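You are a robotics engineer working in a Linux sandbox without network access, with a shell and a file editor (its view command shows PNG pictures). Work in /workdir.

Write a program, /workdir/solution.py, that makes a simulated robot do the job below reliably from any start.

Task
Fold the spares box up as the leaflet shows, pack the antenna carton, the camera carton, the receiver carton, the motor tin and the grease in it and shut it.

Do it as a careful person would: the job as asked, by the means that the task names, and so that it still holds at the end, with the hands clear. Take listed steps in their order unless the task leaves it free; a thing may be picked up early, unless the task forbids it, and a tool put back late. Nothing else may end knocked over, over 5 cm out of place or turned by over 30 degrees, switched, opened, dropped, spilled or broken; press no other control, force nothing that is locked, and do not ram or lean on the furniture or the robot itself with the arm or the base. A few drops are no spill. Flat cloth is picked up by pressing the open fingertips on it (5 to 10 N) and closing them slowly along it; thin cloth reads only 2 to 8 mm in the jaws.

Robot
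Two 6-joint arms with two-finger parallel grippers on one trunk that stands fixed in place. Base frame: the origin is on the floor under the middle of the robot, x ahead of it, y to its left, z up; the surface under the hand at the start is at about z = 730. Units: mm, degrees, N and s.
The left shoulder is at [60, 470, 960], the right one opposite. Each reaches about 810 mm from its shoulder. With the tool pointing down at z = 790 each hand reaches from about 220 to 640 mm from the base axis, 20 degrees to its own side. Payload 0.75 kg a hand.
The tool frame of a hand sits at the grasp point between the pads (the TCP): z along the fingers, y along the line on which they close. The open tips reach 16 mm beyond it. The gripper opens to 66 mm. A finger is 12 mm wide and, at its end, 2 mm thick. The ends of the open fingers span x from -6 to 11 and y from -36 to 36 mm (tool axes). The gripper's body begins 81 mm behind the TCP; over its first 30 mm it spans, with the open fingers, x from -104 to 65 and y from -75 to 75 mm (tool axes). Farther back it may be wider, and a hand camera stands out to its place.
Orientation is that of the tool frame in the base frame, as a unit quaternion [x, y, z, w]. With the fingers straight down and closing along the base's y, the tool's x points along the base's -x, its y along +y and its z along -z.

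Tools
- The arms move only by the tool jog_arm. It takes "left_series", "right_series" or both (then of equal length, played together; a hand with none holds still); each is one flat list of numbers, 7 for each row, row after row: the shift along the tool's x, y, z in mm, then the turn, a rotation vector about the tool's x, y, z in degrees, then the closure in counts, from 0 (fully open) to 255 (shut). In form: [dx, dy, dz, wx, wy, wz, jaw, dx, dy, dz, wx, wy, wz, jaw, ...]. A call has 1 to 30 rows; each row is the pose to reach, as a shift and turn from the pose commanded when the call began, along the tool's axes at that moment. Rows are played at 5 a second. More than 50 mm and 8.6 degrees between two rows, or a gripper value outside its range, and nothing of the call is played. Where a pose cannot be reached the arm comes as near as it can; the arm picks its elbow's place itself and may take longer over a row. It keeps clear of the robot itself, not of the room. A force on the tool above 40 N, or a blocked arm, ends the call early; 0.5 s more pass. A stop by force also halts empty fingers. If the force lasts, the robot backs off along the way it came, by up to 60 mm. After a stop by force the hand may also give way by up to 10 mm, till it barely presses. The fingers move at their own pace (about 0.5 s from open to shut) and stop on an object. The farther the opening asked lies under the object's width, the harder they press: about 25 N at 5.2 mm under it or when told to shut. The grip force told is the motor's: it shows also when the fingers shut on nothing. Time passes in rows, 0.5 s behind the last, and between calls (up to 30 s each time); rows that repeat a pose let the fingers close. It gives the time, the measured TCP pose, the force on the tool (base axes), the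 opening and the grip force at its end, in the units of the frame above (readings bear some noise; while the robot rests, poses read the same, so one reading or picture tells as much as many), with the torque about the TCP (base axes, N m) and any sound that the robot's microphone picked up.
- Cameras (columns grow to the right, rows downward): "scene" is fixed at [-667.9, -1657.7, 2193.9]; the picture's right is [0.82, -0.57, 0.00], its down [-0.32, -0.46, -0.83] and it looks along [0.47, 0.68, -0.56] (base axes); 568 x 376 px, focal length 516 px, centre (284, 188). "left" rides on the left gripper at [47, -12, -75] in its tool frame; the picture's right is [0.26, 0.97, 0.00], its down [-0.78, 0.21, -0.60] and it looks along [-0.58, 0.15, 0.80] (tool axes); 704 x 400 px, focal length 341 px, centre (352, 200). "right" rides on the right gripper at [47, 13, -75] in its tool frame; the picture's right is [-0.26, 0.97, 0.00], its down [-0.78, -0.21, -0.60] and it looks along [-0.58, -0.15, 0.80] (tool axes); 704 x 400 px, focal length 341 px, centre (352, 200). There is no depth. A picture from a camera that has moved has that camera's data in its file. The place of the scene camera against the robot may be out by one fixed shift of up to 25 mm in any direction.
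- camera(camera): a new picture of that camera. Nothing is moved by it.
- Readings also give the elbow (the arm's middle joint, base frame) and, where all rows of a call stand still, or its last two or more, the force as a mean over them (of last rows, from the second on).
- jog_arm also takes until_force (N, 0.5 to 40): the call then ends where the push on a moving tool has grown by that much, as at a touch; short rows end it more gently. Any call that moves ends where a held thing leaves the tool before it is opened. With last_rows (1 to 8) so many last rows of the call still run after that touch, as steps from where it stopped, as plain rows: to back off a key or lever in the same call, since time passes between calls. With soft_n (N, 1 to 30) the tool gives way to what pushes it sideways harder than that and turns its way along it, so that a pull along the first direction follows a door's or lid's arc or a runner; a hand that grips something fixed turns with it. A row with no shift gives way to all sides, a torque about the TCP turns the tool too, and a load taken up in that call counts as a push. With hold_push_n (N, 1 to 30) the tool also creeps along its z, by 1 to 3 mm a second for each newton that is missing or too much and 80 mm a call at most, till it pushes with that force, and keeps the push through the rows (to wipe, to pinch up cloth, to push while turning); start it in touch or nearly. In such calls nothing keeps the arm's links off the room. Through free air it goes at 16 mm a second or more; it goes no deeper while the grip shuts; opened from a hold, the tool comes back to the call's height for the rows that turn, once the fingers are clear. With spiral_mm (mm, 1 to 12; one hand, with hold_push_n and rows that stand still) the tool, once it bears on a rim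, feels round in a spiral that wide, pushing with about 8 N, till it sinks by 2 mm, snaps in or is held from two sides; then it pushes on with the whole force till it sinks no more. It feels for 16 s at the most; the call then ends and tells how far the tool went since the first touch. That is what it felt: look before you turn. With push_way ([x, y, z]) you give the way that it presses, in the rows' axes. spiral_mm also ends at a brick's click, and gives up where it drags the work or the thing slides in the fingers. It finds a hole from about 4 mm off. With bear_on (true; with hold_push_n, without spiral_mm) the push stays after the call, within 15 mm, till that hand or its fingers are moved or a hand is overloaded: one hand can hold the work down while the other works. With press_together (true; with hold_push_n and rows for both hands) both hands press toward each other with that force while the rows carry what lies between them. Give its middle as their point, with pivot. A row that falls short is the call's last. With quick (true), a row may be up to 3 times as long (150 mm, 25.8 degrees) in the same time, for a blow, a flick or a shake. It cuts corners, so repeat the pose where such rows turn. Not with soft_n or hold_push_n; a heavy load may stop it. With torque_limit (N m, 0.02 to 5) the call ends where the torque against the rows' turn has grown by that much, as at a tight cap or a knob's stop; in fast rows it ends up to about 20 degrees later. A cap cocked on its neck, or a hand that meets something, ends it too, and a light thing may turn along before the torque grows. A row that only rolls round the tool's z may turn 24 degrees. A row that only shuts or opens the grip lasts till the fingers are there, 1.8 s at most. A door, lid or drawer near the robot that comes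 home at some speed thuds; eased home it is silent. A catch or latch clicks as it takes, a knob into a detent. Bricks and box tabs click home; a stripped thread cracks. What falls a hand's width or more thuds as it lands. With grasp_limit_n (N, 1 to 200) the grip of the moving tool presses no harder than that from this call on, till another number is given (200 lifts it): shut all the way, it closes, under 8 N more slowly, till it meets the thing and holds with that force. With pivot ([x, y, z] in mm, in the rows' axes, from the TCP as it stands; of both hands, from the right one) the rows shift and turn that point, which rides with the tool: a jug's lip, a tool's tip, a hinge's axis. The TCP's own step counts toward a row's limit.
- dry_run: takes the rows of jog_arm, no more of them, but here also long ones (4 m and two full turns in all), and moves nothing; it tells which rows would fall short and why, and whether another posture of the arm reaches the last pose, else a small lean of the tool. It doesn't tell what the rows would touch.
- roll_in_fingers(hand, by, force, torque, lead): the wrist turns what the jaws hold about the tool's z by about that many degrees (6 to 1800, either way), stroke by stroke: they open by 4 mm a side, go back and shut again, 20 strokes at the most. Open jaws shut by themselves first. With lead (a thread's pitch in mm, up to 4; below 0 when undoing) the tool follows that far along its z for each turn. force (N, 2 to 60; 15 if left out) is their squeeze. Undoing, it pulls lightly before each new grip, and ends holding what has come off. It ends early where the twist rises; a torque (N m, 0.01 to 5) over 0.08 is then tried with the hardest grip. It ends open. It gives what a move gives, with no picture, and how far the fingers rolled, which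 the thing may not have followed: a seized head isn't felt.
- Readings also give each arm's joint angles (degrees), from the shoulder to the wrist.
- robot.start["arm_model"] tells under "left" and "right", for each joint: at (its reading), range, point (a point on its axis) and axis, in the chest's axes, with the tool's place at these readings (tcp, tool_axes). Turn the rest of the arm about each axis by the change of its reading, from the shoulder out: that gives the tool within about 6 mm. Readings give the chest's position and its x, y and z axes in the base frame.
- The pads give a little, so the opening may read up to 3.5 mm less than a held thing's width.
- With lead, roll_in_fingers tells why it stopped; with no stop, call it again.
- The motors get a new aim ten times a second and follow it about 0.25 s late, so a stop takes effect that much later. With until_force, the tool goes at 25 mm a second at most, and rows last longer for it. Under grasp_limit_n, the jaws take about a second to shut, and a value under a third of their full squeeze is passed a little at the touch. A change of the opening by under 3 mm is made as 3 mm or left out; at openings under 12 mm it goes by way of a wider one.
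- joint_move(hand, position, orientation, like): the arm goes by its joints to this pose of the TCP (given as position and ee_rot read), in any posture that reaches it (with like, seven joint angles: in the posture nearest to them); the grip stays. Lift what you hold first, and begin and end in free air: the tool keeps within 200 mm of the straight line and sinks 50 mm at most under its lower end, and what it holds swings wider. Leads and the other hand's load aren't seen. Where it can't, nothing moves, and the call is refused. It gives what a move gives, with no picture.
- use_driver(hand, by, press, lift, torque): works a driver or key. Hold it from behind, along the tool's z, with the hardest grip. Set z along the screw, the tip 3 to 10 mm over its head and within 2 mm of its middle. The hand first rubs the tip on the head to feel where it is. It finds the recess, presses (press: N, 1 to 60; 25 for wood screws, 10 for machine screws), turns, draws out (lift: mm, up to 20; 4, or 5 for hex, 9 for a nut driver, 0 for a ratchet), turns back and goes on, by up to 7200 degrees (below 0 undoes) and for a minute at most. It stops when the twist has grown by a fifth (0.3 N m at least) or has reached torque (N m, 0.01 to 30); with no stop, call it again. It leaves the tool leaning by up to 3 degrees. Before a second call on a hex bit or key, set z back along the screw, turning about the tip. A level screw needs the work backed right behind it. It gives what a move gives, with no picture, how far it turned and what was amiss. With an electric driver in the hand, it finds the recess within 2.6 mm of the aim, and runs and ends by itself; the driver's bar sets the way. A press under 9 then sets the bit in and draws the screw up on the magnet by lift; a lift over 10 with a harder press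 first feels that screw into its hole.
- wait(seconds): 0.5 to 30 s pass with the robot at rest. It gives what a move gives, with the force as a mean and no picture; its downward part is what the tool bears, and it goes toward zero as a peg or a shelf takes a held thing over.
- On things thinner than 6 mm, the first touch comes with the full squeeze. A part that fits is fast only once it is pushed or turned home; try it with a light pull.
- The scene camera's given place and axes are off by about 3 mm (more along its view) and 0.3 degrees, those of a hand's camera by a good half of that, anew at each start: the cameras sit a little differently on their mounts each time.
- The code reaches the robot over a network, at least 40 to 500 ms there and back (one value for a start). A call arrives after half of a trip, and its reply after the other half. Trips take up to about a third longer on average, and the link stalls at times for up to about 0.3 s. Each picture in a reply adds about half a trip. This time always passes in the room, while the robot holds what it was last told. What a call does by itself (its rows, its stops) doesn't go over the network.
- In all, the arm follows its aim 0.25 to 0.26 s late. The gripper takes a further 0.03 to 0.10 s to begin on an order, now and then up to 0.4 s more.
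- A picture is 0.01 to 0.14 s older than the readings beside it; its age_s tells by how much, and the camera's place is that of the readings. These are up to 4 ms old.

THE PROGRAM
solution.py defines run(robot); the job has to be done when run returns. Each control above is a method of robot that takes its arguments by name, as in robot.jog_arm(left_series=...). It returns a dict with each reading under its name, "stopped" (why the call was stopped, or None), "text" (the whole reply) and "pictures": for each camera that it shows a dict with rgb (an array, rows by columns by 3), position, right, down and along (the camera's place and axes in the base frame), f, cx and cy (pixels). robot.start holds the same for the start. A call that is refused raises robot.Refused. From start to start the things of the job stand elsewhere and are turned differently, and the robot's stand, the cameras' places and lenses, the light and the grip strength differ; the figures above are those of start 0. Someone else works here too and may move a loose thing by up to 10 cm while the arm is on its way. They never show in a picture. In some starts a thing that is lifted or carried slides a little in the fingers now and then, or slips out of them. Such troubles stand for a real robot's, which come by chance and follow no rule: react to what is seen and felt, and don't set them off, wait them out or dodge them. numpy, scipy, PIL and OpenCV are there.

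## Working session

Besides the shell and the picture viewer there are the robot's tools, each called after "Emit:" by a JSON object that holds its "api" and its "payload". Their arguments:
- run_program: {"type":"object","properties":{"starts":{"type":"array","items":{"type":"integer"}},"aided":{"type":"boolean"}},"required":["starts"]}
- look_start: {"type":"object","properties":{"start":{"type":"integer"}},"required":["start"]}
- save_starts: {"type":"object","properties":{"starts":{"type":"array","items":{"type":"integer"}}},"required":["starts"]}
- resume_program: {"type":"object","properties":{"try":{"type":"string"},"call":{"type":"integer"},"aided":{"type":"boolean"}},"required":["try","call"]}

Start 0 reads:
t: 0.0
left_position: [373.7, 280.5, 1028.3]
left_ee_rot: [0.002, 1.0, 0.003, -0.006]
left_wrist_force: [-0.1, 0.2, -0.2]
left_moment: [-0.01, -0.02, 0.01]
left_finger_gap: 66.0
left_grasp_force: 0.0
left_joint angles: [31.1, 2.2, 0.0, 93.5, 0.0, 85.2, 30.9]
left_elbow: [121.1, 432.8, 1257.9]
right_position: [362.7, -666.6, 977.9]
right_ee_rot: [0.001, 1.0, 0.008, -0.011]
right_wrist_force: [0.1, -0.5, -0.1]
right_moment: [-0.01, 0.05, 0.01]
right_finger_gap: 66.0
right_grasp_force: 0.1
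right_joint angles: [-32.9, 3.4, 0.0, 101.8, 0.0, 76.5, -32.8]
right_elbow: [124.9, -512.3, 1256.1]
chest position: [0.2, -0.1, 959.9]
chest axes: [[1.0, -0.0004, 0.0], [0.0004, 1.0, 0.0], [0.0, 0.0, 1.0]]
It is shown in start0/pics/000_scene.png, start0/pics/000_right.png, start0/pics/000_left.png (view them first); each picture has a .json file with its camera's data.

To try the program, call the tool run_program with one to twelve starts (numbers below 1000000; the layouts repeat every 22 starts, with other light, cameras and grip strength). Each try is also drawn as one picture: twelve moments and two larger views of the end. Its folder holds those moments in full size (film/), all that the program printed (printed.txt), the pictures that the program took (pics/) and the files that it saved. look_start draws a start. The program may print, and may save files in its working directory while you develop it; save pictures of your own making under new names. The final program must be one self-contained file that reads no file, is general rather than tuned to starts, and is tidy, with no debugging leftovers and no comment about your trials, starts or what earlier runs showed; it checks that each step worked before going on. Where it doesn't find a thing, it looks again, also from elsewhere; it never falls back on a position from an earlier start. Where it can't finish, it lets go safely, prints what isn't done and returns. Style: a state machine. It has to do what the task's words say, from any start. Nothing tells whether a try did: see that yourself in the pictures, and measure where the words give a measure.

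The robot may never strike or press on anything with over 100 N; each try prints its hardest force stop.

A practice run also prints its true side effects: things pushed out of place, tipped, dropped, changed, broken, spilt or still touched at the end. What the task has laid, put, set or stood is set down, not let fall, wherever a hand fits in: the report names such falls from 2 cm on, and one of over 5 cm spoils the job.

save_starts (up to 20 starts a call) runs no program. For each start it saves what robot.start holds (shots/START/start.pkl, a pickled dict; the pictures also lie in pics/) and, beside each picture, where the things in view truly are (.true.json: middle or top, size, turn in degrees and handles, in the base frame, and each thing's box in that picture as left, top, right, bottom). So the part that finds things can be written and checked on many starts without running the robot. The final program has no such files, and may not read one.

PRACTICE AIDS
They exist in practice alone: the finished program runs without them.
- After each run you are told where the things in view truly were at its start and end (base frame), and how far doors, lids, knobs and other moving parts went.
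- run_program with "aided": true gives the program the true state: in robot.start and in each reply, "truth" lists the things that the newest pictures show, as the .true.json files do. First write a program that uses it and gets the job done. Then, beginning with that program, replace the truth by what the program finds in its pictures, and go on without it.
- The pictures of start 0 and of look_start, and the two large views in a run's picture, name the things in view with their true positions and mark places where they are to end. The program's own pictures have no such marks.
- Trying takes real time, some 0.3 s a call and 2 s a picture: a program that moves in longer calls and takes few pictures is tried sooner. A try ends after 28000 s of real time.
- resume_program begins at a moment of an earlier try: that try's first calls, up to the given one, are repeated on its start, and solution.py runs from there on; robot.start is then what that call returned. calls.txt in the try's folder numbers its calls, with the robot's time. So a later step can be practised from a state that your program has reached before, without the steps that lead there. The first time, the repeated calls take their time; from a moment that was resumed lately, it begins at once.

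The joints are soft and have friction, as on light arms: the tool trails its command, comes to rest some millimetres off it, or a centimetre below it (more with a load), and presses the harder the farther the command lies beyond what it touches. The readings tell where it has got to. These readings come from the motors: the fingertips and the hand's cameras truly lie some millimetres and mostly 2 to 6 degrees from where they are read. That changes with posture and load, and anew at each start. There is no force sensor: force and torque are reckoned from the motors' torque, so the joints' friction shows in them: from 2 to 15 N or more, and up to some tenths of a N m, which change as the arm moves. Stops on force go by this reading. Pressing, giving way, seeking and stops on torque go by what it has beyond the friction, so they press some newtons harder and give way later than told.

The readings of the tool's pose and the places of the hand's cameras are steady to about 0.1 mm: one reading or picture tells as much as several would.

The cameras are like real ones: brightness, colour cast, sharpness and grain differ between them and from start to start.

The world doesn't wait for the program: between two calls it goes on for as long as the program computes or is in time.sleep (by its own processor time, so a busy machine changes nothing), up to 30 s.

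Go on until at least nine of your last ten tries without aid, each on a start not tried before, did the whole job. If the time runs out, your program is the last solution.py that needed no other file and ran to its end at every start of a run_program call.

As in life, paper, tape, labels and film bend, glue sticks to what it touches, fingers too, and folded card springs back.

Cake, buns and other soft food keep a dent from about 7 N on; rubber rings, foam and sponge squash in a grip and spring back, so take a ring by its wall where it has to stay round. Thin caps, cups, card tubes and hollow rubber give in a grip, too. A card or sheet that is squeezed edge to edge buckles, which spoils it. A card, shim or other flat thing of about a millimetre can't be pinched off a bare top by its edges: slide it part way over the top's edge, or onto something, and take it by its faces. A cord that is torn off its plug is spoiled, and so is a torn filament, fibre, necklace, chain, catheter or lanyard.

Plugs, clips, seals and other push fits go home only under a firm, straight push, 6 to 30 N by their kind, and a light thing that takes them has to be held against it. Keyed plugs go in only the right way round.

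```bash
cd /workdir; ls -laR . | head -50; cat start0/pics/*.json; nproc; free -g; python3 -c "import cv2, scipy, numpy; print(cv2.__version__, scipy.__version__, numpy.__version__)"; pip list 2>/dev/null
```

```text
.:
total 16
drwxr-xr-x  4 agent agent 4096 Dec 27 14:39 .
drwxr-xr-x 22 root  root  4096 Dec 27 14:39 ..
drwxr-xr-x  2 agent agent 4096 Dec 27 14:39 pics
drwxr-xr-x  3 agent agent 4096 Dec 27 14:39 start0

./pics:
total 8
drwxr-xr-x 2 agent agent 4096 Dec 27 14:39 .
drwxr-xr-x 4 agent agent 4096 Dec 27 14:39 ..

./start0:
total 12
drwxr-xr-x 3 agent agent 4096 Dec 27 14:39 .
drwxr-xr-x 4 agent agent 4096 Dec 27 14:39 ..
drwxr-xr-x 2 agent agent 4096 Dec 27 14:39 pics

./start0/pics:
total 992
drwxr-xr-x 2 agent agent   4096 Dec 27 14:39 .
drwxr-xr-x 3 agent agent   4096 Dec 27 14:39 ..
-rw-r--r-- 1 agent agent    195 Jan  1  1970 000_left.json
-rw-r--r-- 1 agent agent 369266 Jan  1  1970 000_left.png
-rw-r--r-- 1 agent agent    194 Jan  1  1970 000_right.json
-rw-r--r-- 1 agent agent 295799 Jan  1  1970 000_right.png
-rw-r--r-- 1 agent agent    198 Jan  1  1970 000_scene.json
-rw-r--r-- 1 agent agent 322416 Jan  1  1970 000_scene.png
{"position": [327.1, 268.1, 1104.0], "right": [-0.2516, 0.9678, 0.0093], "down": [0.7836, 0.1981, 0.5888], "along": [0.568, 0.1554, -0.8082], "f": 340.6, "cx": 352.0, "cy": 200.0, "age_s": 0.049}{"position": [317.5, -654.7, 1054.5], "right": [0.26, 0.9656, 0.0082], "down": [0.7881, -0.2171, 0.576], "along": [0.558, -0.1432, -0.8173], "f": 340.6, "cx": 352.0, "cy": 200.0, "age_s": 0.045}{"position": [-667.9, -1657.7, 2193.9], "right": [0.8214, -0.5704, 0.0], "down": [-0.3207, -0.4618, -0.827], "along": [0.4717, 0.6793, -0.5622], "f": 516.5, "cx": 284.0, "cy": 188.0, "age_s": 0.043}2
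               total        used        free      shared  buff/cache   available
Mem:               3           0           3           0           0           3
Swap:              0           0           0
4.12.0 1.16.1 2.3.5
```

View /workdir/start0/pics/000_scene.png

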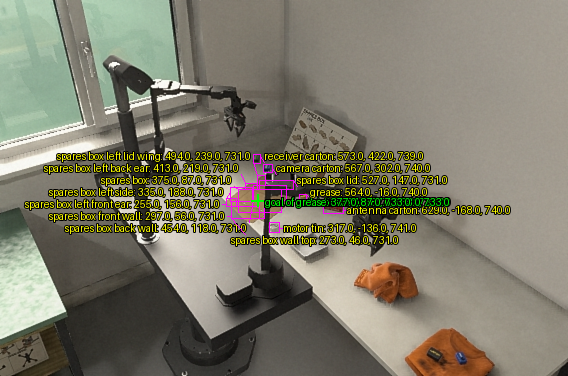

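View /workdir/start0/pics/000_right.png

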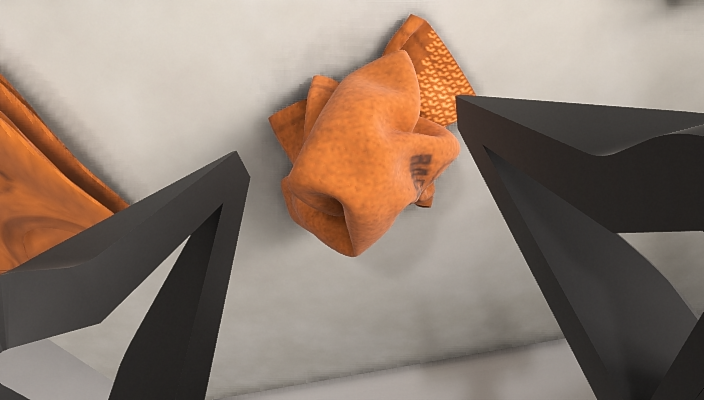

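View /workdir/start0/pics/000_left.png

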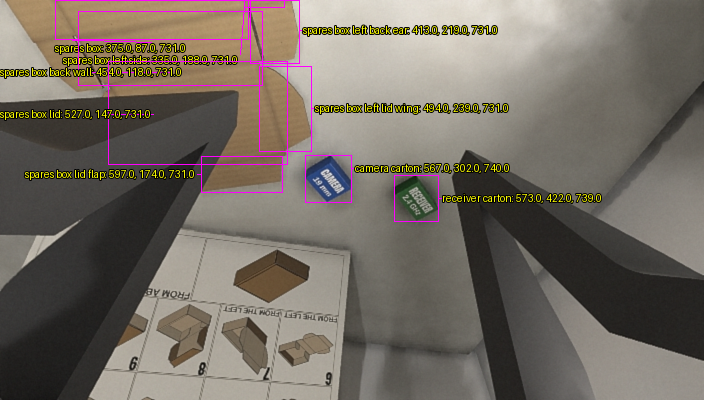

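Emit:
{"api": "save_starts", "payload": {"starts": [0,1,2,3,4,5,6,7,8,9,10,11]}}

```text
shots/0: start.pkl, pics/000_scene.true.json, pics/000_right.true.json, pics/000_left.true.json
shots/1: start.pkl, pics/000_scene.true.json, pics/000_right.true.json, pics/000_left.true.json
shots/2: start.pkl, pics/000_scene.true.json, pics/000_right.true.json, pics/000_left.true.json
shots/3: start.pkl, pics/000_scene.true.json, pics/000_right.true.json, pics/000_left.true.json
shots/4: start.pkl, pics/000_scene.true.json, pics/000_right.true.json, pics/000_left.true.json
shots/5: start.pkl, pics/000_scene.true.json, pics/000_right.true.json, pics/000_left.true.json
shots/6: start.pkl, pics/000_scene.true.json, pics/000_right.true.json, pics/000_left.true.json
shots/7: start.pkl, pics/000_scene.true.json, pics/000_right.true.json, pics/000_left.true.json
shots/8: start.pkl, pics/000_scene.true.json, pics/000_right.true.json, pics/000_left.true.json
shots/9: start.pkl, pics/000_scene.true.json, pics/000_right.true.json, pics/000_left.true.json
shots/10: start.pkl, pics/000_scene.true.json, pics/000_right.true.json, pics/000_left.true.json
shots/11: start.pkl, pics/000_scene.true.json, pics/000_right.true.json, pics/000_left.true.json
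```

```bash
cd /workdir; ls -R shots/0; cat shots/0/pics/000_scene.true.json; echo; python3 -c "
import pickle
s=pickle.load(open('shots/0/start.pkl','rb'))
for k,v in s.items():
    if k=='pictures':
        for c,p in v.items(): print(c,{a:(b if a!='rgb' else b.shape) for a,b in p.items()})
    else: print(k,repr(v))
"
```

```text
shots/0:
pics
start.pkl

shots/0/pics:
000_left.json
000_left.png
000_left.true.json
000_right.json
000_right.png
000_right.true.json
000_scene.json
000_scene.png
000_scene.true.json
{"time_s": 0.0, "things": [{"name": "spares box", "centre": [375.0, 87.0, 731.0], "size": [173.0, 123.0, 3.0], "yaw": -68.0, "tilt": 0, "foot_top_z": [730.0, 733.0], "box": [238, 189, 281, 212]}, {"name": "antenna carton", "centre": [629.0, -168.0, 740.0], "size": [92.0, 24.0, 20.0], "yaw": -55.0, "tilt": 0, "foot_top_z": [730.0, 750.0], "box": [323, 203, 343, 213]}, {"name": "spares box inside", "top": [377.0, 87.0, 733.0], "size": [146.0, 86.0], "yaw": -68.0}, {"name": "camera carton", "centre": [567.0, 302.0, 740.0], "size": [46.0, 38.0, 21.0], "yaw": 47.0, "tilt": 0, "foot_top_z": [730.0, 751.0], "box": [263, 164, 272, 172]}, {"name": "receiver carton", "centre": [573.0, 422.0, 739.0], "size": [56.0, 34.0, 18.0], "yaw": 50.0, "tilt": 0, "foot_top_z": [730.0, 748.0], "box": [253, 154, 260, 163]}, {"name": "motor tin", "centre": [317.0, -136.0, 741.0], "size": [46.0, 46.0, 22.0], "yaw": 135.0, "tilt": 0, "foot_top_z": [730.0, 752.0], "box": [269, 222, 279, 232]}, {"name": "grease", "centre": [564.0, -16.0, 740.0], "size": [36.0, 36.0, 20.0], "yaw": 156.0, "tilt": 0, "foot_top_z": [730.0, 750.0], "box": [299, 194, 306, 200]}, {"name": "spares box left back ear", "centre": [413.0, 219.0, 731.0], "handles": [[434.0, 217.0, 731.0]], "moves": "turns", "axis": [0.37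, -0.93, 0.0], "pivot": [389.0, 210.0, 731.0], "now": 0.0, "shut_open": [90.0, 0.0], "box": [245, 183, 257, 189]}, {"name": "spares box left side", "centre": [335.0, 188.0, 731.0], "moves": "turns", "axis": [0.93, 0.37, 0.0], "pivot": [344.0, 167.0, 731.0], "now": 0.0, "shut_open": [90.0, 0.0], "box": [230, 187, 252, 201]}, {"name": "spares box left lid wing", "centre": [494.0, 239.0, 731.0], "handles": [[499.0, 255.0, 731.0]], "moves": "turns", "axis": [0.93, 0.37, 0.0], "pivot": [497.0, 223.0, 731.0], "now": 0.0, "shut_open": [90.0, 0.0], "box": [257, 175, 265, 185]}, {"name": "spares box left front ear", "centre": [255.0, 156.0, 731.0], "handles": [[237.0, 140.0, 731.0]], "moves": "turns", "axis": [-0.37, 0.93, 0.0], "pivot": [281.0, 167.0, 731.0], "now": -0.0, "shut_open": [90.0, 0.0], "box": [226, 198, 236, 206]}, {"name": "spares box back wall", "centre": [454.0, 118.0, 731.0], "moves": "turns", "axis": [0.37, -0.93, 0.0], "pivot": [433.0, 109.0, 731.0], "now": -0.0, "shut_open": [90.0, 0.0], "box": [253, 185, 286, 200]}, {"name": "spares box lid", "centre": [527.0, 147.0, 731.0], "moves": "turns", "axis": [0.37, -0.93, 0.0], "pivot": [475.0, 126.0, 731.0], "now": -0.0, "shut_open": [90.0, 0.0], "box": [259, 180, 293, 189]}, {"name": "spares box front wall", "centre": [297.0, 56.0, 731.0], "moves": "turns", "axis": [-0.37, 0.93, 0.0], "pivot": [318.0, 64.0, 731.0], "now": -0.0, "shut_open": [90.0, 0.0], "box": [231, 201, 264, 218]}, {"name": "spares box lid flap", "centre": [597.0, 174.0, 731.0], "handles": [[607.0, 178.0, 731.0]], "moves": "turns", "axis": [0.37, -0.93, 0.0], "pivot": [580.0, 167.0, 731.0], "now": 0.0, "shut_open": [90.0, 0.0]}, {"name": "spares box wall top", "centre": [273.0, 46.0, 731.0], "moves": "turns", "axis": [-0.37, 0.93, 0.0], "pivot": [276.0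, 48.0, 731.0], "now": -0.0, "shut_open": [90.0, 0.0], "box": [231, 206, 259, 218]}]}
stopped None
text 't: 0.0\nleft_position: [373.7, 280.5, 1028.3]\nleft_ee_rot: [0.002, 1.0, 0.003, -0.006]\nleft_wrist_force: [-0.1, 0.2, -0.2]\nleft_moment: [-0.01, -0.02, 0.01]\nleft_finger_gap: 66.0\nleft_grasp_force: 0.0\nleft_joint angles: [31.1, 2.2, 0.0, 93.5, 0.0, 85.2, 30.9]\nleft_elbow: [121.1, 432.8, 1257.9]\nright_position: [362.7, -666.6, 977.9]\nright_ee_rot: [0.001, 1.0, 0.008, -0.011]\nright_wrist_force: [0.1, -0.5, -0.1]\nright_moment: [-0.01, 0.05, 0.01]\nright_finger_gap: 66.0\nright_grasp_force: 0.1\nright_joint angles: [-32.9, 3.4, 0.0, 101.8, 0.0, 76.5, -32.8]\nright_elbow: [124.9, -512.3, 1256.1]\nchest position: [0.2, -0.1, 959.9]\nchest axes: [[1.0, -0.0004, 0.0], [0.0004, 1.0, 0.0], [0.0, 0.0, 1.0]]'
t 0.0
left_position [373.7, 280.5, 1028.3]
left_ee_rot [0.002, 1.0, 0.003, -0.006]
left_wrist_force [-0.1, 0.2, -0.2]
left_moment [-0.01, -0.02, 0.01]
left_finger_gap 66.0
left_grasp_force 0.0
left_joint angles [31.1, 2.2, 0.0, 93.5, 0.0, 85.2, 30.9]
left_elbow [121.1, 432.8, 1257.9]
right_position [362.7, -666.6, 977.9]
right_ee_rot [0.001, 1.0, 0.008, -0.011]
right_wrist_force [0.1, -0.5, -0.1]
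right_moment [-0.01, 0.05, 0.01]
right_finger_gap 66.0
right_grasp_force 0.1
right_joint angles [-32.9, 3.4, 0.0, 101.8, 0.0, 76.5, -32.8]
right_elbow [124.9, -512.3, 1256.1]
chest position [0.2, -0.1, 959.9]
chest axes [[1.0, -0.0004, 0.0], [0.0004, 1.0, 0.0], [0.0, 0.0, 1.0]]
scene {'position': array([ -667.9, -1657.7,  2193.9]), 'right': array([ 0.8214, -0.5704,  0.    ]), 'down': array([-0.3207, -0.4618, -0.827 ]), 'along': array([ 0.4717,  0.6793, -0.5622]), 'f': 516.5, 'cx': 284.0, 'cy': 188.0, 'age_s': 0.043, 'rgb': (376, 568, 3)}
right {'position': array([ 317.5, -654.7, 1054.5]), 'right': array([0.26  , 0.9656, 0.0082]), 'down': array([ 0.7881, -0.2171,  0.576 ]), 'along': array([ 0.558 , -0.1432, -0.8173]), 'f': 340.6, 'cx': 352.0, 'cy': 200.0, 'age_s': 0.045, 'rgb': (400, 704, 3)}
left {'position': array([ 327.1,  268.1, 1104. ]), 'right': array([-0.2516,  0.9678,  0.0093]), 'down': array([0.7836, 0.1981, 0.5888]), 'along': array([ 0.568 ,  0.1554, -0.8082]), 'f': 340.6, 'cx': 352.0, 'cy': 200.0, 'age_s': 0.049, 'rgb': (400, 704, 3)}
arm_model {'left': {'at': [31.1, 2.15, 0.0, 93.49, 0.03, 85.23, 30.88], 'range': [[-175.0, 175.0], [-104.0, 70.0], [0.0, 0.0], [2.0, 178.0], [-175.0, 175.0], [-105.0, 126.0], [-175.0, 175.0]], 'point': [[60.0, 470.0, -48.1], [60.0, 470.0, 0.0], [60.0, 470.0, 0.0], [120.6, 433.4, 297.5], [291.0, 330.6, 277.9], [376.2, 279.2, 268.0], [374.8, 280.0, 163.3]], 'axis': [[0.0, 0.0, -1.0], [0.5166, 0.8562, 0.0], [0.0, 0.0, 0.0], [0.5166, 0.8562, 0.0], [-0.8521, 0.5141, 0.0984], [0.5165, 0.8563, -0.0006], [0.0134, -0.0074, 0.9999]], 'slides': [False, False, False, False, False, False, False], 'tcp': [373.6, 280.7, 68.3], 'tool_axes': [[-0.9999, 0.0031, 0.0126], [0.0032, 1.0, 0.0074], [-0.0126, 0.0074, -0.9999]]}, 'right': {'at': [-32.93, 3.4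, 0.0, 101.75, -0.03, 76.48, -32.84], 'range': [[-175.0, 175.0], [-104.0, 70.0], [0.0, 0.0], [2.0, 178.0], [-175.0, 175.0], [-105.0, 126.0], [-175.0, 175.0]], 'point': [[60.0, -470.0, -48.0], [60.0, -470.0, 0.0], [60.0, -470.0, 0.0], [124.8, -512.0, 295.9], [286.8, -616.9, 243.7], [367.9, -669.4, 217.5], [365.3, -667.8, 112.8]], 'axis': [[0.0, 0.0, 1.0], [0.5437, 0.8393, 0.0], [0.0, 0.0, 0.0], [0.5437, 0.8393, 0.0], [0.8101, -0.5248, -0.2613], [0.5435, 0.8394, -0.0006], [-0.0242, 0.015, -0.9996]], 'slides': [False, False, False, False, False, False, False], 'tcp': [363.1, -666.4, 17.9], 'tool_axes': [[-0.9997, 0.0021, 0.0234], [0.0024, 0.9999, 0.0149], [-0.0234, 0.015, -0.9996]]}}
```

Emit:
{"api": "save_starts", "payload": {"starts": [12,13,14,15,16,17,18,19,20,21]}}

```text
shots/12: start.pkl, pics/000_scene.true.json, pics/000_right.true.json, pics/000_left.true.json
shots/13: start.pkl, pics/000_scene.true.json, pics/000_right.true.json, pics/000_left.true.json
shots/14: start.pkl, pics/000_scene.true.json, pics/000_right.true.json, pics/000_left.true.json
shots/15: start.pkl, pics/000_scene.true.json, pics/000_right.true.json, pics/000_left.true.json
shots/16: start.pkl, pics/000_scene.true.json, pics/000_right.true.json, pics/000_left.true.json
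shots/17: start.pkl, pics/000_scene.true.json, pics/000_right.true.json, pics/000_left.true.json
shots/18: start.pkl, pics/000_scene.true.json, pics/000_right.true.json, pics/000_left.true.json
shots/19: start.pkl, pics/000_scene.true.json, pics/000_right.true.json, pics/000_left.true.json
shots/20: start.pkl, pics/000_scene.true.json, pics/000_right.true.json, pics/000_left.true.json
shots/21: start.pkl, pics/000_scene.true.json, pics/000_right.true.json, pics/000_left.true.json
```

```bash
cd /workdir; mkdir -p dev; cat > dev/summ.py <<'E'
import json,pickle,glob
for s in range(22):
    T={}
    for c in ['scene','left','right']:
        for t in json.load(open(f'shots/{s}/pics/000_{c}.true.json'))['things']: T[t['name']]=t
    st=pickle.load(open(f'shots/{s}/start.pkl','rb'))
    print(s,'L',st['left_position'],'R',st['right_position'],'scene',st['scene']['position'] if 'scene' in st else st['pictures']['scene']['position'], st['chest position'])
    for n in ['spares box','spares box inside','antenna carton','camera carton','receiver carton','motor tin','grease']:
        t=T.get(n)
        if t: print('    ',n,t.get('centre',t.get('top')),t['size'],t['yaw'])
        else: print('    ',n,None)
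    print('    ',[k[11:] for k in T if k.startswith('spares box ')])
E
python3 dev/summ.py
```

```text
0 L [373.7, 280.5, 1028.3] R [362.7, -666.6, 977.9] scene [ -667.9 -1657.7  2193.9] [0.2, -0.1, 959.9]
     spares box [375.0, 87.0, 731.0] [173.0, 123.0, 3.0] -68.0
     spares box inside [377.0, 87.0, 733.0] [146.0, 86.0] -68.0
     antenna carton [629.0, -168.0, 740.0] [92.0, 24.0, 20.0] -55.0
     camera carton [567.0, 302.0, 740.0] [46.0, 38.0, 21.0] 47.0
     receiver carton [573.0, 422.0, 739.0] [56.0, 34.0, 18.0] 50.0
     motor tin [317.0, -136.0, 741.0] [46.0, 46.0, 22.0] 135.0
     grease [564.0, -16.0, 740.0] [36.0, 36.0, 20.0] 156.0
     ['inside', 'left back ear', 'left side', 'left lid wing', 'left front ear', 'back wall', 'lid', 'front wall', 'lid flap', 'wall top']
1 L [364.8, 202.3, 1021.6] R [336.3, -105.2, 1027.6] scene [-138.8 -474.8 1835.8] [-0.0, -0.0, 960.0]
     spares box [293.0, 72.0, 731.0] [173.0, 123.0, 3.0] -59.0
     spares box inside [295.0, 72.0, 733.0] [146.0, 86.0] -59.0
     antenna carton [404.0, -128.0, 740.0] [92.0, 24.0, 20.0] -110.0
     camera carton [483.0, 309.0, 740.0] [46.0, 38.0, 21.0] 24.0
     receiver carton [289.0, 344.0, 739.0] [56.0, 34.0, 18.0] -109.0
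     motor tin [661.0, -160.0, 741.0] [46.0, 46.0, 22.0] -15.0
     grease [571.0, -145.0, 740.0] [36.0, 36.0, 20.0] 113.0
     ['inside', 'left lid wing', 'left back ear', 'lid', 'back wall', 'right front ear', 'right side', 'left side', 'lid flap', 'right back ear']
2 L [360.4, 209.4, 971.9] R [399.9, -115.5, 959.9] scene [ 210.2 -212.5 1664.1] [0.1, 0.1, 960.0]
     spares box [308.0, 96.0, 731.0] [173.0, 123.0, 3.0] -74.0
     spares box inside [309.0, 96.0, 733.0] [146.0, 86.0] -74.0
     antenna carton [294.0, -204.0, 740.0] [92.0, 24.0, 20.0] 119.0
     camera carton [503.0, 334.0, 740.0] [46.0, 38.0, 21.0] -23.0
     receiver carton [572.0, 224.0, 739.0] [56.0, 34.0, 18.0] -26.0
     motor tin [467.0, -123.0, 741.0] [46.0, 46.0, 22.0] -31.0
     grease [375.0, -107.0, 740.0] [36.0, 36.0, 20.0] 128.0
     ['inside', 'left back ear', 'left side', 'left lid wing', 'back wall', 'right side', 'right back ear', 'lid', 'right front ear', 'left front ear']
3 L [401.7, 352.4, 1043.6] R [282.2, -61.1, 1047.6] scene [   4.7 -836.1 2137. ] [0.0, 0.0, 959.9]
     spares box [361.0, 155.0, 731.0] [173.0, 123.0, 3.0] -76.0
     spares box inside [362.0, 155.0, 733.0] [146.0, 86.0] -76.0
     antenna carton [514.0, -11.0, 740.0] [92.0, 24.0, 20.0] 19.0
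     camera carton [337.0, 360.0, 740.0] [46.0, 38.0, 21.0] -125.0
     receiver carton [411.0, 456.0, 739.0] [56.0, 34.0, 18.0] -151.0
     motor tin [381.0, -151.0, 741.0] [46.0, 46.0, 22.0] -135.0
     grease [493.0, -242.0, 740.0] [36.0, 36.0, 20.0] 21.0
     ['inside', 'left back ear', 'left lid wing', 'left side', 'right front ear', 'right side', 'back wall', 'left front ear', 'lid', 'inner wall']
4 L [368.2, 195.9, 984.5] R [324.3, -137.7, 993.7] scene [ 170.6 -583.  1344.6] [0.1, 0.2, 959.9]
     spares box [306.0, 45.0, 731.0] [173.0, 123.0, 3.0] -102.0
     spares box inside [308.0, 44.0, 733.0] [146.0, 86.0] -102.0
     antenna carton [436.0, -210.0, 740.0] [92.0, 24.0, 20.0] 95.0
     camera carton [386.0, 413.0, 740.0] [46.0, 38.0, 21.0] -13.0
     receiver carton [518.0, 201.0, 739.0] [56.0, 34.0, 18.0] 29.0
     motor tin [348.0, -220.0, 741.0] [46.0, 46.0, 22.0] 74.0
     grease [535.0, -132.0, 740.0] [36.0, 36.0, 20.0] -91.0
     ['inside', 'left side', 'left back ear', 'right back ear', 'right side', 'left front ear', 'right lid wing', 'left lid wing', 'right front ear', 'back wall']
5 L [350.2, 227.2, 999.3] R [341.9, -82.5, 985.2] scene [ 156.7 -102.  1656.6] [0.1, 0.1, 959.8]
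     spares box [417.0, 112.0, 731.0] [173.0, 123.0, 3.0] -60.0
     spares box inside [418.0, 113.0, 733.0] [146.0, 86.0] -60.0
     antenna carton [642.0, -197.0, 740.0] [92.0, 24.0, 20.0] 116.0
     camera carton [402.0, 332.0, 740.0] [46.0, 38.0, 21.0] 97.0
     receiver carton [536.0, 363.0, 739.0] [56.0, 34.0, 18.0] 94.0
     motor tin [298.0, -187.0, 741.0] [46.0, 46.0, 22.0] -79.0
     grease [492.0, -212.0, 740.0] [36.0, 36.0, 20.0] 30.0
     ['inside', 'right front ear', 'left side', 'left back ear', 'left front ear', 'inner wall', 'wall top', 'front wall', 'right side', 'back wall']
6 L [354.5, 220.7, 1008.8] R [333.2, -114.1, 976.2] scene [ -97.4 -101.4 1960.2] [-0.2, -0.0, 960.0]
     spares box [322.0, 60.0, 731.0] [173.0, 123.0, 3.0] -90.0
     spares box inside [324.0, 60.0, 733.0] [146.0, 86.0] -90.0
     antenna carton [547.0, -234.0, 740.0] [92.0, 24.0, 20.0] 53.0
     camera carton [442.0, 286.0, 740.0] [46.0, 38.0, 21.0] 54.0
     receiver carton [334.0, 242.0, 739.0] [56.0, 34.0, 18.0] 167.0
     motor tin [316.0, -153.0, 741.0] [46.0, 46.0, 22.0] -92.0
     grease [427.0, -118.0, 740.0] [36.0, 36.0, 20.0] 28.0
     ['inside', 'right side', 'right back ear', 'right front ear', 'left side', 'left back ear', 'right lid wing', 'left front ear', 'back wall', 'left lid wing']
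7 L [367.2, 198.7, 975.4] R [337.1, -101.2, 982.7] scene [ 272.6 -616.8 1373.9] [-0.2, 0.1, 960.0]
     spares box [313.0, 99.0, 731.0] [173.0, 123.0, 3.0] -117.0
     spares box inside [315.0, 98.0, 733.0] [146.0, 86.0] -117.0
     antenna carton [521.0, -192.0, 740.0] [92.0, 24.0, 20.0] -143.0
     camera carton [528.0, 261.0, 740.0] [46.0, 38.0, 21.0] -156.0
     receiver carton [356.0, 348.0, 739.0] [56.0, 34.0, 18.0] 70.0
     motor tin [312.0, -108.0, 741.0] [46.0, 46.0, 22.0] -87.0
     grease [410.0, -196.0, 740.0] [36.0, 36.0, 20.0] 111.0
     ['inside', 'left side', 'left back ear', 'right back ear', 'left front ear', 'right lid wing', 'back wall', 'front wall', 'right side', 'wall top']
8 L [357.6, 215.8, 1057.0] R [330.2, -123.7, 1022.4] scene [-420.3 -726.4 2024.9] [-0.1, 0.1, 959.9]
     spares box [304.0, 112.0, 731.0] [173.0, 123.0, 3.0] -109.0
     spares box inside [306.0, 112.0, 733.0] [146.0, 86.0] -109.0
     antenna carton [350.0, -247.0, 740.0] [92.0, 24.0, 20.0] 80.0
     camera carton [339.0, 300.0, 740.0] [46.0, 38.0, 21.0] -122.0
     receiver carton [470.0, 269.0, 739.0] [56.0, 34.0, 18.0] -137.0
     motor tin [405.0, -130.0, 741.0] [46.0, 46.0, 22.0] -40.0
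     grease [418.0, -203.0, 740.0] [36.0, 36.0, 20.0] -121.0
     ['inside', 'right back ear', 'right lid wing', 'right side', 'left side', 'left back ear', 'left front ear', 'back wall', 'front wall', 'left lid wing']
9 L [412.8, 251.4, 964.9] R [349.1, -48.4, 984.9] scene [ 150.5  656.7 1383.2] [-0.1, 0.0, 960.0]
     spares box [341.0, 108.0, 731.0] [173.0, 123.0, 3.0] -65.0
     spares box inside [342.0, 109.0, 733.0] [146.0, 86.0] -65.0
     antenna carton [532.0, -78.0, 740.0] [92.0, 24.0, 20.0] 34.0
     camera carton [348.0, 329.0, 740.0] [46.0, 38.0, 21.0] -67.0
     receiver carton [426.0, 341.0, 739.0] [56.0, 34.0, 18.0] -27.0
     motor tin [389.0, -97.0, 741.0] [46.0, 46.0, 22.0] -158.0
     grease [440.0, -240.0, 740.0] [36.0, 36.0, 20.0] -39.0
     ['inside', 'left lid wing', 'left back ear', 'lid', 'back wall', 'right front ear', 'right side', 'left side', 'lid flap', 'right back ear']
10 L [351.5, 226.0, 1044.6] R [338.5, -96.4, 981.9] scene [-125.2 -493.9 1839.9] [0.1, 0.0, 959.9]
     spares box [303.0, 109.0, 731.0] [173.0, 123.0, 3.0] -120.0
     spares box inside [305.0, 108.0, 733.0] [146.0, 86.0] -120.0
     antenna carton [401.0, -105.0, 740.0] [92.0, 24.0, 20.0] 174.0
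     camera carton [307.0, 357.0, 740.0] [46.0, 38.0, 21.0] -132.0
     receiver carton [489.0, 314.0, 739.0] [56.0, 34.0, 18.0] -126.0
     motor tin [377.0, -277.0, 741.0] [46.0, 46.0, 22.0] -135.0
     grease [373.0, -159.0, 740.0] [36.0, 36.0, 20.0] 82.0
     ['inside', 'right lid wing', 'right back ear', 'right side', 'lid', 'back wall', 'left side', 'lid flap', 'left front ear', 'left back ear']
11 L [322.6, 142.6, 1054.9] R [333.7, -111.8, 984.4] scene [ 193.8  502.9 1539.9] [0.1, -0.1, 960.1]
     spares box [328.0, 70.0, 731.0] [173.0, 123.0, 3.0] -118.0
     spares box inside [330.0, 69.0, 733.0] [146.0, 86.0] -118.0
     antenna carton [584.0, -138.0, 740.0] [92.0, 24.0, 20.0] -13.0
     camera carton [509.0, 265.0, 740.0] [46.0, 38.0, 21.0] -26.0
     receiver carton [387.0, 317.0, 739.0] [56.0, 34.0, 18.0] -142.0
     motor tin [308.0, -131.0, 741.0] [46.0, 46.0, 22.0] 73.0
     grease [401.0, -167.0, 740.0] [36.0, 36.0, 20.0] 56.0
     ['inside', 'right back ear', 'right side', 'right lid wing', 'back wall', 'lid', 'left side', 'left front ear', 'lid flap', 'front wall']
12 L [387.0, 155.0, 956.0] R [321.9, -144.1, 1000.2] scene [-200.6 -920.2 1980. ] [-0.1, -0.0, 960.0]
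     spares box [315.0, 42.0, 731.0] [173.0, 123.0, 3.0] -67.0
     spares box inside None
     antenna carton [488.0, -126.0, 740.0] [92.0, 24.0, 20.0] 122.0
     camera carton [452.0, 325.0, 740.0] [46.0, 38.0, 21.0] 91.0
     receiver carton [401.0, 259.0, 739.0] [56.0, 34.0, 18.0] 17.0
     motor tin [383.0, -234.0, 741.0] [46.0, 46.0, 22.0] 108.0
     grease [564.0, -152.0, 740.0] [36.0, 36.0, 20.0] 144.0
     ['left back ear', 'left lid wing', 'back wall', 'lid', 'left side', 'lid flap', 'right front ear', 'right side', 'right lid wing', 'right back ear']
13 L [376.1, 180.4, 956.7] R [271.7, -97.1, 1060.3] scene [ 149.9 -605.3 1357. ] [-0.1, -0.0, 960.2]
     spares box [369.0, 60.0, 731.0] [173.0, 123.0, 3.0] -78.0
     spares box inside [371.0, 60.0, 733.0] [146.0, 86.0] -78.0
     antenna carton [406.0, -144.0, 740.0] [92.0, 24.0, 20.0] -11.0
     camera carton [626.0, 300.0, 740.0] [46.0, 38.0, 21.0] -178.0
     receiver carton [427.0, 270.0, 739.0] [56.0, 34.0, 18.0] 29.0
     motor tin [581.0, -152.0, 741.0] [46.0, 46.0, 22.0] 175.0
     grease [481.0, -224.0, 740.0] [36.0, 36.0, 20.0] -106.0
     ['inside', 'left side', 'left back ear', 'left front ear', 'back wall', 'left lid wing', 'front wall', 'lid', 'wall top', 'inner wall']
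14 L [438.1, 246.3, 982.1] R [386.4, -155.9, 977.4] scene [-142.4 -453.9 1425.5] [-0.2, 0.1, 960.1]
     spares box [269.0, 57.0, 731.0] [173.0, 123.0, 3.0] -116.0
     spares box inside [271.0, 56.0, 733.0] [146.0, 86.0] -116.0
     antenna carton [449.0, -204.0, 740.0] [92.0, 24.0, 20.0] -82.0
     camera carton [434.0, 212.0, 740.0] [46.0, 38.0, 21.0] 83.0
     receiver carton [527.0, 282.0, 739.0] [56.0, 34.0, 18.0] -81.0
     motor tin [250.0, -190.0, 741.0] [46.0, 46.0, 22.0] -3.0
     grease [546.0, -160.0, 740.0] [36.0, 36.0, 20.0] -121.0
     ['inside', 'right lid wing', 'right back ear', 'lid', 'lid flap', 'left back ear', 'left side', 'back wall', 'left lid wing', 'right side']
15 L [358.7, 214.2, 1041.7] R [321.0, -145.5, 1031.1] scene [ 220.7 -622.6 1358.1] [-0.0, 0.0, 959.9]
     spares box [301.0, 21.0, 731.0] [173.0, 123.0, 3.0] -60.0
     spares box inside [302.0, 22.0, 733.0] [146.0, 86.0] -60.0
     antenna carton [526.0, -73.0, 740.0] [92.0, 24.0, 20.0] 100.0
     camera carton [290.0, 277.0, 740.0] [46.0, 38.0, 21.0] -93.0
     receiver carton [543.0, 234.0, 739.0] [56.0, 34.0, 18.0] -56.0
     motor tin [240.0, -202.0, 741.0] [46.0, 46.0, 22.0] -90.0
     grease [399.0, -176.0, 740.0] [36.0, 36.0, 20.0] -140.0
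     ['inside', 'right front ear', 'right side', 'left lid wing', 'left back ear', 'right back ear', 'front wall', 'lid', 'wall top', 'left side']
16 L [380.3, 295.6, 1012.1] R [348.2, -50.0, 978.1] scene [  29.7 -282.3 1567.2] [0.1, -0.1, 960.0]
     spares box [317.0, 111.0, 731.0] [173.0, 123.0, 3.0] -63.0
     spares box inside [319.0, 112.0, 733.0] [146.0, 86.0] -63.0
     antenna carton [315.0, -122.0, 740.0] [92.0, 24.0, 20.0] 173.0
     camera carton [395.0, 365.0, 740.0] [46.0, 38.0, 21.0] -137.0
     receiver carton [579.0, 342.0, 739.0] [56.0, 34.0, 18.0] -69.0
     motor tin [468.0, -199.0, 741.0] [46.0, 46.0, 22.0] 141.0
     grease [419.0, -50.0, 740.0] [36.0, 36.0, 20.0] -117.0
     ['inside', 'right front ear', 'right side', 'left lid wing', 'right back ear', 'left back ear', 'front wall', 'wall top', 'inner wall', 'lid']
17 L [375.8, 180.7, 983.1] R [387.6, -152.5, 970.7] scene [ 260.8 -654.  1319.1] [0.1, 0.0, 960.0]
     spares box [323.0, 7.0, 731.0] [173.0, 123.0, 3.0] -64.0
     spares box inside [325.0, 8.0, 733.0] [146.0, 86.0] -64.0
     antenna carton [512.0, -113.0, 740.0] [92.0, 24.0, 20.0] -71.0
     camera carton [566.0, 207.0, 740.0] [46.0, 38.0, 21.0] 159.0
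     receiver carton [354.0, 393.0, 739.0] [56.0, 34.0, 18.0] -93.0
     motor tin [466.0, -237.0, 741.0] [46.0, 46.0, 22.0] -106.0
     grease [598.0, -232.0, 740.0] [36.0, 36.0, 20.0] 60.0
     ['inside', 'right side', 'left back ear', 'left lid wing', 'right front ear', 'right back ear', 'left side', 'back wall', 'lid', 'front wall']
18 L [464.0, 297.2, 962.8] R [350.1, -40.4, 1014.1] scene [  49.3   50.9 2057. ] [0.1, 0.1, 959.9]
     spares box [316.0, 154.0, 731.0] [173.0, 123.0, 3.0] -86.0
     spares box inside [317.0, 154.0, 733.0] [146.0, 86.0] -86.0
     antenna carton [452.0, -204.0, 740.0] [92.0, 24.0, 20.0] -176.0
     camera carton [270.0, 346.0, 740.0] [46.0, 38.0, 21.0] -121.0
     receiver carton [507.0, 327.0, 739.0] [56.0, 34.0, 18.0] -60.0
     motor tin [564.0, -41.0, 741.0] [46.0, 46.0, 22.0] 93.0
     grease [385.0, -56.0, 740.0] [36.0, 36.0, 20.0] -153.0
     ['inside', 'left lid wing', 'left back ear', 'lid', 'back wall', 'lid flap', 'left side', 'right side', 'right back ear', 'right front ear']
19 L [324.3, 139.5, 1048.5] R [338.8, -95.6, 1025.8] scene [ 271.9 -562.2 1480.7] [-0.0, -0.0, 959.9]
     spares box [326.0, 54.0, 731.0] [173.0, 123.0, 3.0] -91.0
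     spares box inside [328.0, 54.0, 733.0] [146.0, 86.0] -91.0
     antenna carton [598.0, -90.0, 740.0] [92.0, 24.0, 20.0] -66.0
     camera carton [560.0, 242.0, 740.0] [46.0, 38.0, 21.0] 8.0
     receiver carton [599.0, 350.0, 739.0] [56.0, 34.0, 18.0] -111.0
     motor tin [402.0, -124.0, 741.0] [46.0, 46.0, 22.0] 3.0
     grease [403.0, -221.0, 740.0] [36.0, 36.0, 20.0] 28.0
     ['inside', 'right side', 'right back ear', 'right front ear', 'left side', 'left front ear', 'left back ear', 'right lid wing', 'front wall', 'back wall']
20 L [326.7, 346.6, 993.3] R [288.4, 1.7, 1033.4] scene [ 203.8  -51.8 1674.7] [-0.0, -0.1, 959.9]
     spares box [334.0, 172.0, 731.0] [173.0, 123.0, 3.0] -101.0
     spares box inside [336.0, 171.0, 733.0] [146.0, 86.0] -101.0
     antenna carton [447.0, -136.0, 740.0] [92.0, 24.0, 20.0] -61.0
     camera carton [430.0, 358.0, 740.0] [46.0, 38.0, 21.0] 39.0
     receiver carton [442.0, 437.0, 739.0] [56.0, 34.0, 18.0] -97.0
     motor tin [422.0, -36.0, 741.0] [46.0, 46.0, 22.0] -137.0
     grease [564.0, 24.0, 740.0] [36.0, 36.0, 20.0] -149.0
     ['inside', 'left side', 'left front ear', 'left back ear', 'right side', 'front wall', 'right front ear', 'wall top', 'right back ear', 'inner wall']
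21 L [326.5, 134.5, 1011.5] R [390.7, -144.4, 978.3] scene [ 147.8  630.3 1486.3] [0.0, -0.1, 960.2]
     spares box [351.0, 19.0, 731.0] [173.0, 123.0, 3.0] -54.0
     spares box inside [352.0, 20.0, 733.0] [146.0, 86.0] -54.0
     antenna carton [472.0, -127.0, 740.0] [92.0, 24.0, 20.0] 12.0
     camera carton [559.0, 357.0, 740.0] [46.0, 38.0, 21.0] -95.0
     receiver carton [359.0, 266.0, 739.0] [56.0, 34.0, 18.0] 121.0
     motor tin [423.0, -209.0, 741.0] [46.0, 46.0, 22.0] -160.0
     grease [557.0, -120.0, 740.0] [36.0, 36.0, 20.0] -85.0
     ['inside', 'right front ear', 'right side', 'left back ear', 'left side', 'front wall', 'right back ear', 'wall top', 'inner wall', 'back wall']
```

```bash
cd /workdir; cat > dev/mont.py <<'E'
import sys,pickle,numpy as np,cv2
def get(st,c):
    return (st['pictures'][c] if 'pictures' in st else st[c])['rgb']
ims=[]
for s in range(22):
    st=pickle.load(open(f'shots/{s}/start.pkl','rb'))
    ims.append(get(st,'scene')[...,::-1].copy())
    cv2.putText(ims[-1],str(s),(5,20),0,0.7,(0,0,255),2)
for k in range(0,22,6):
    g=ims[k:k+6]
    while len(g)<6: g.append(np.zeros_like(ims[0]))
    cv2.imwrite(f'dev/scenes{k//6}.png',np.vstack([np.hstack(g[:3]),np.hstack(g[3:])]))
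E
python3 dev/mont.py
```

```text
(no output)
```

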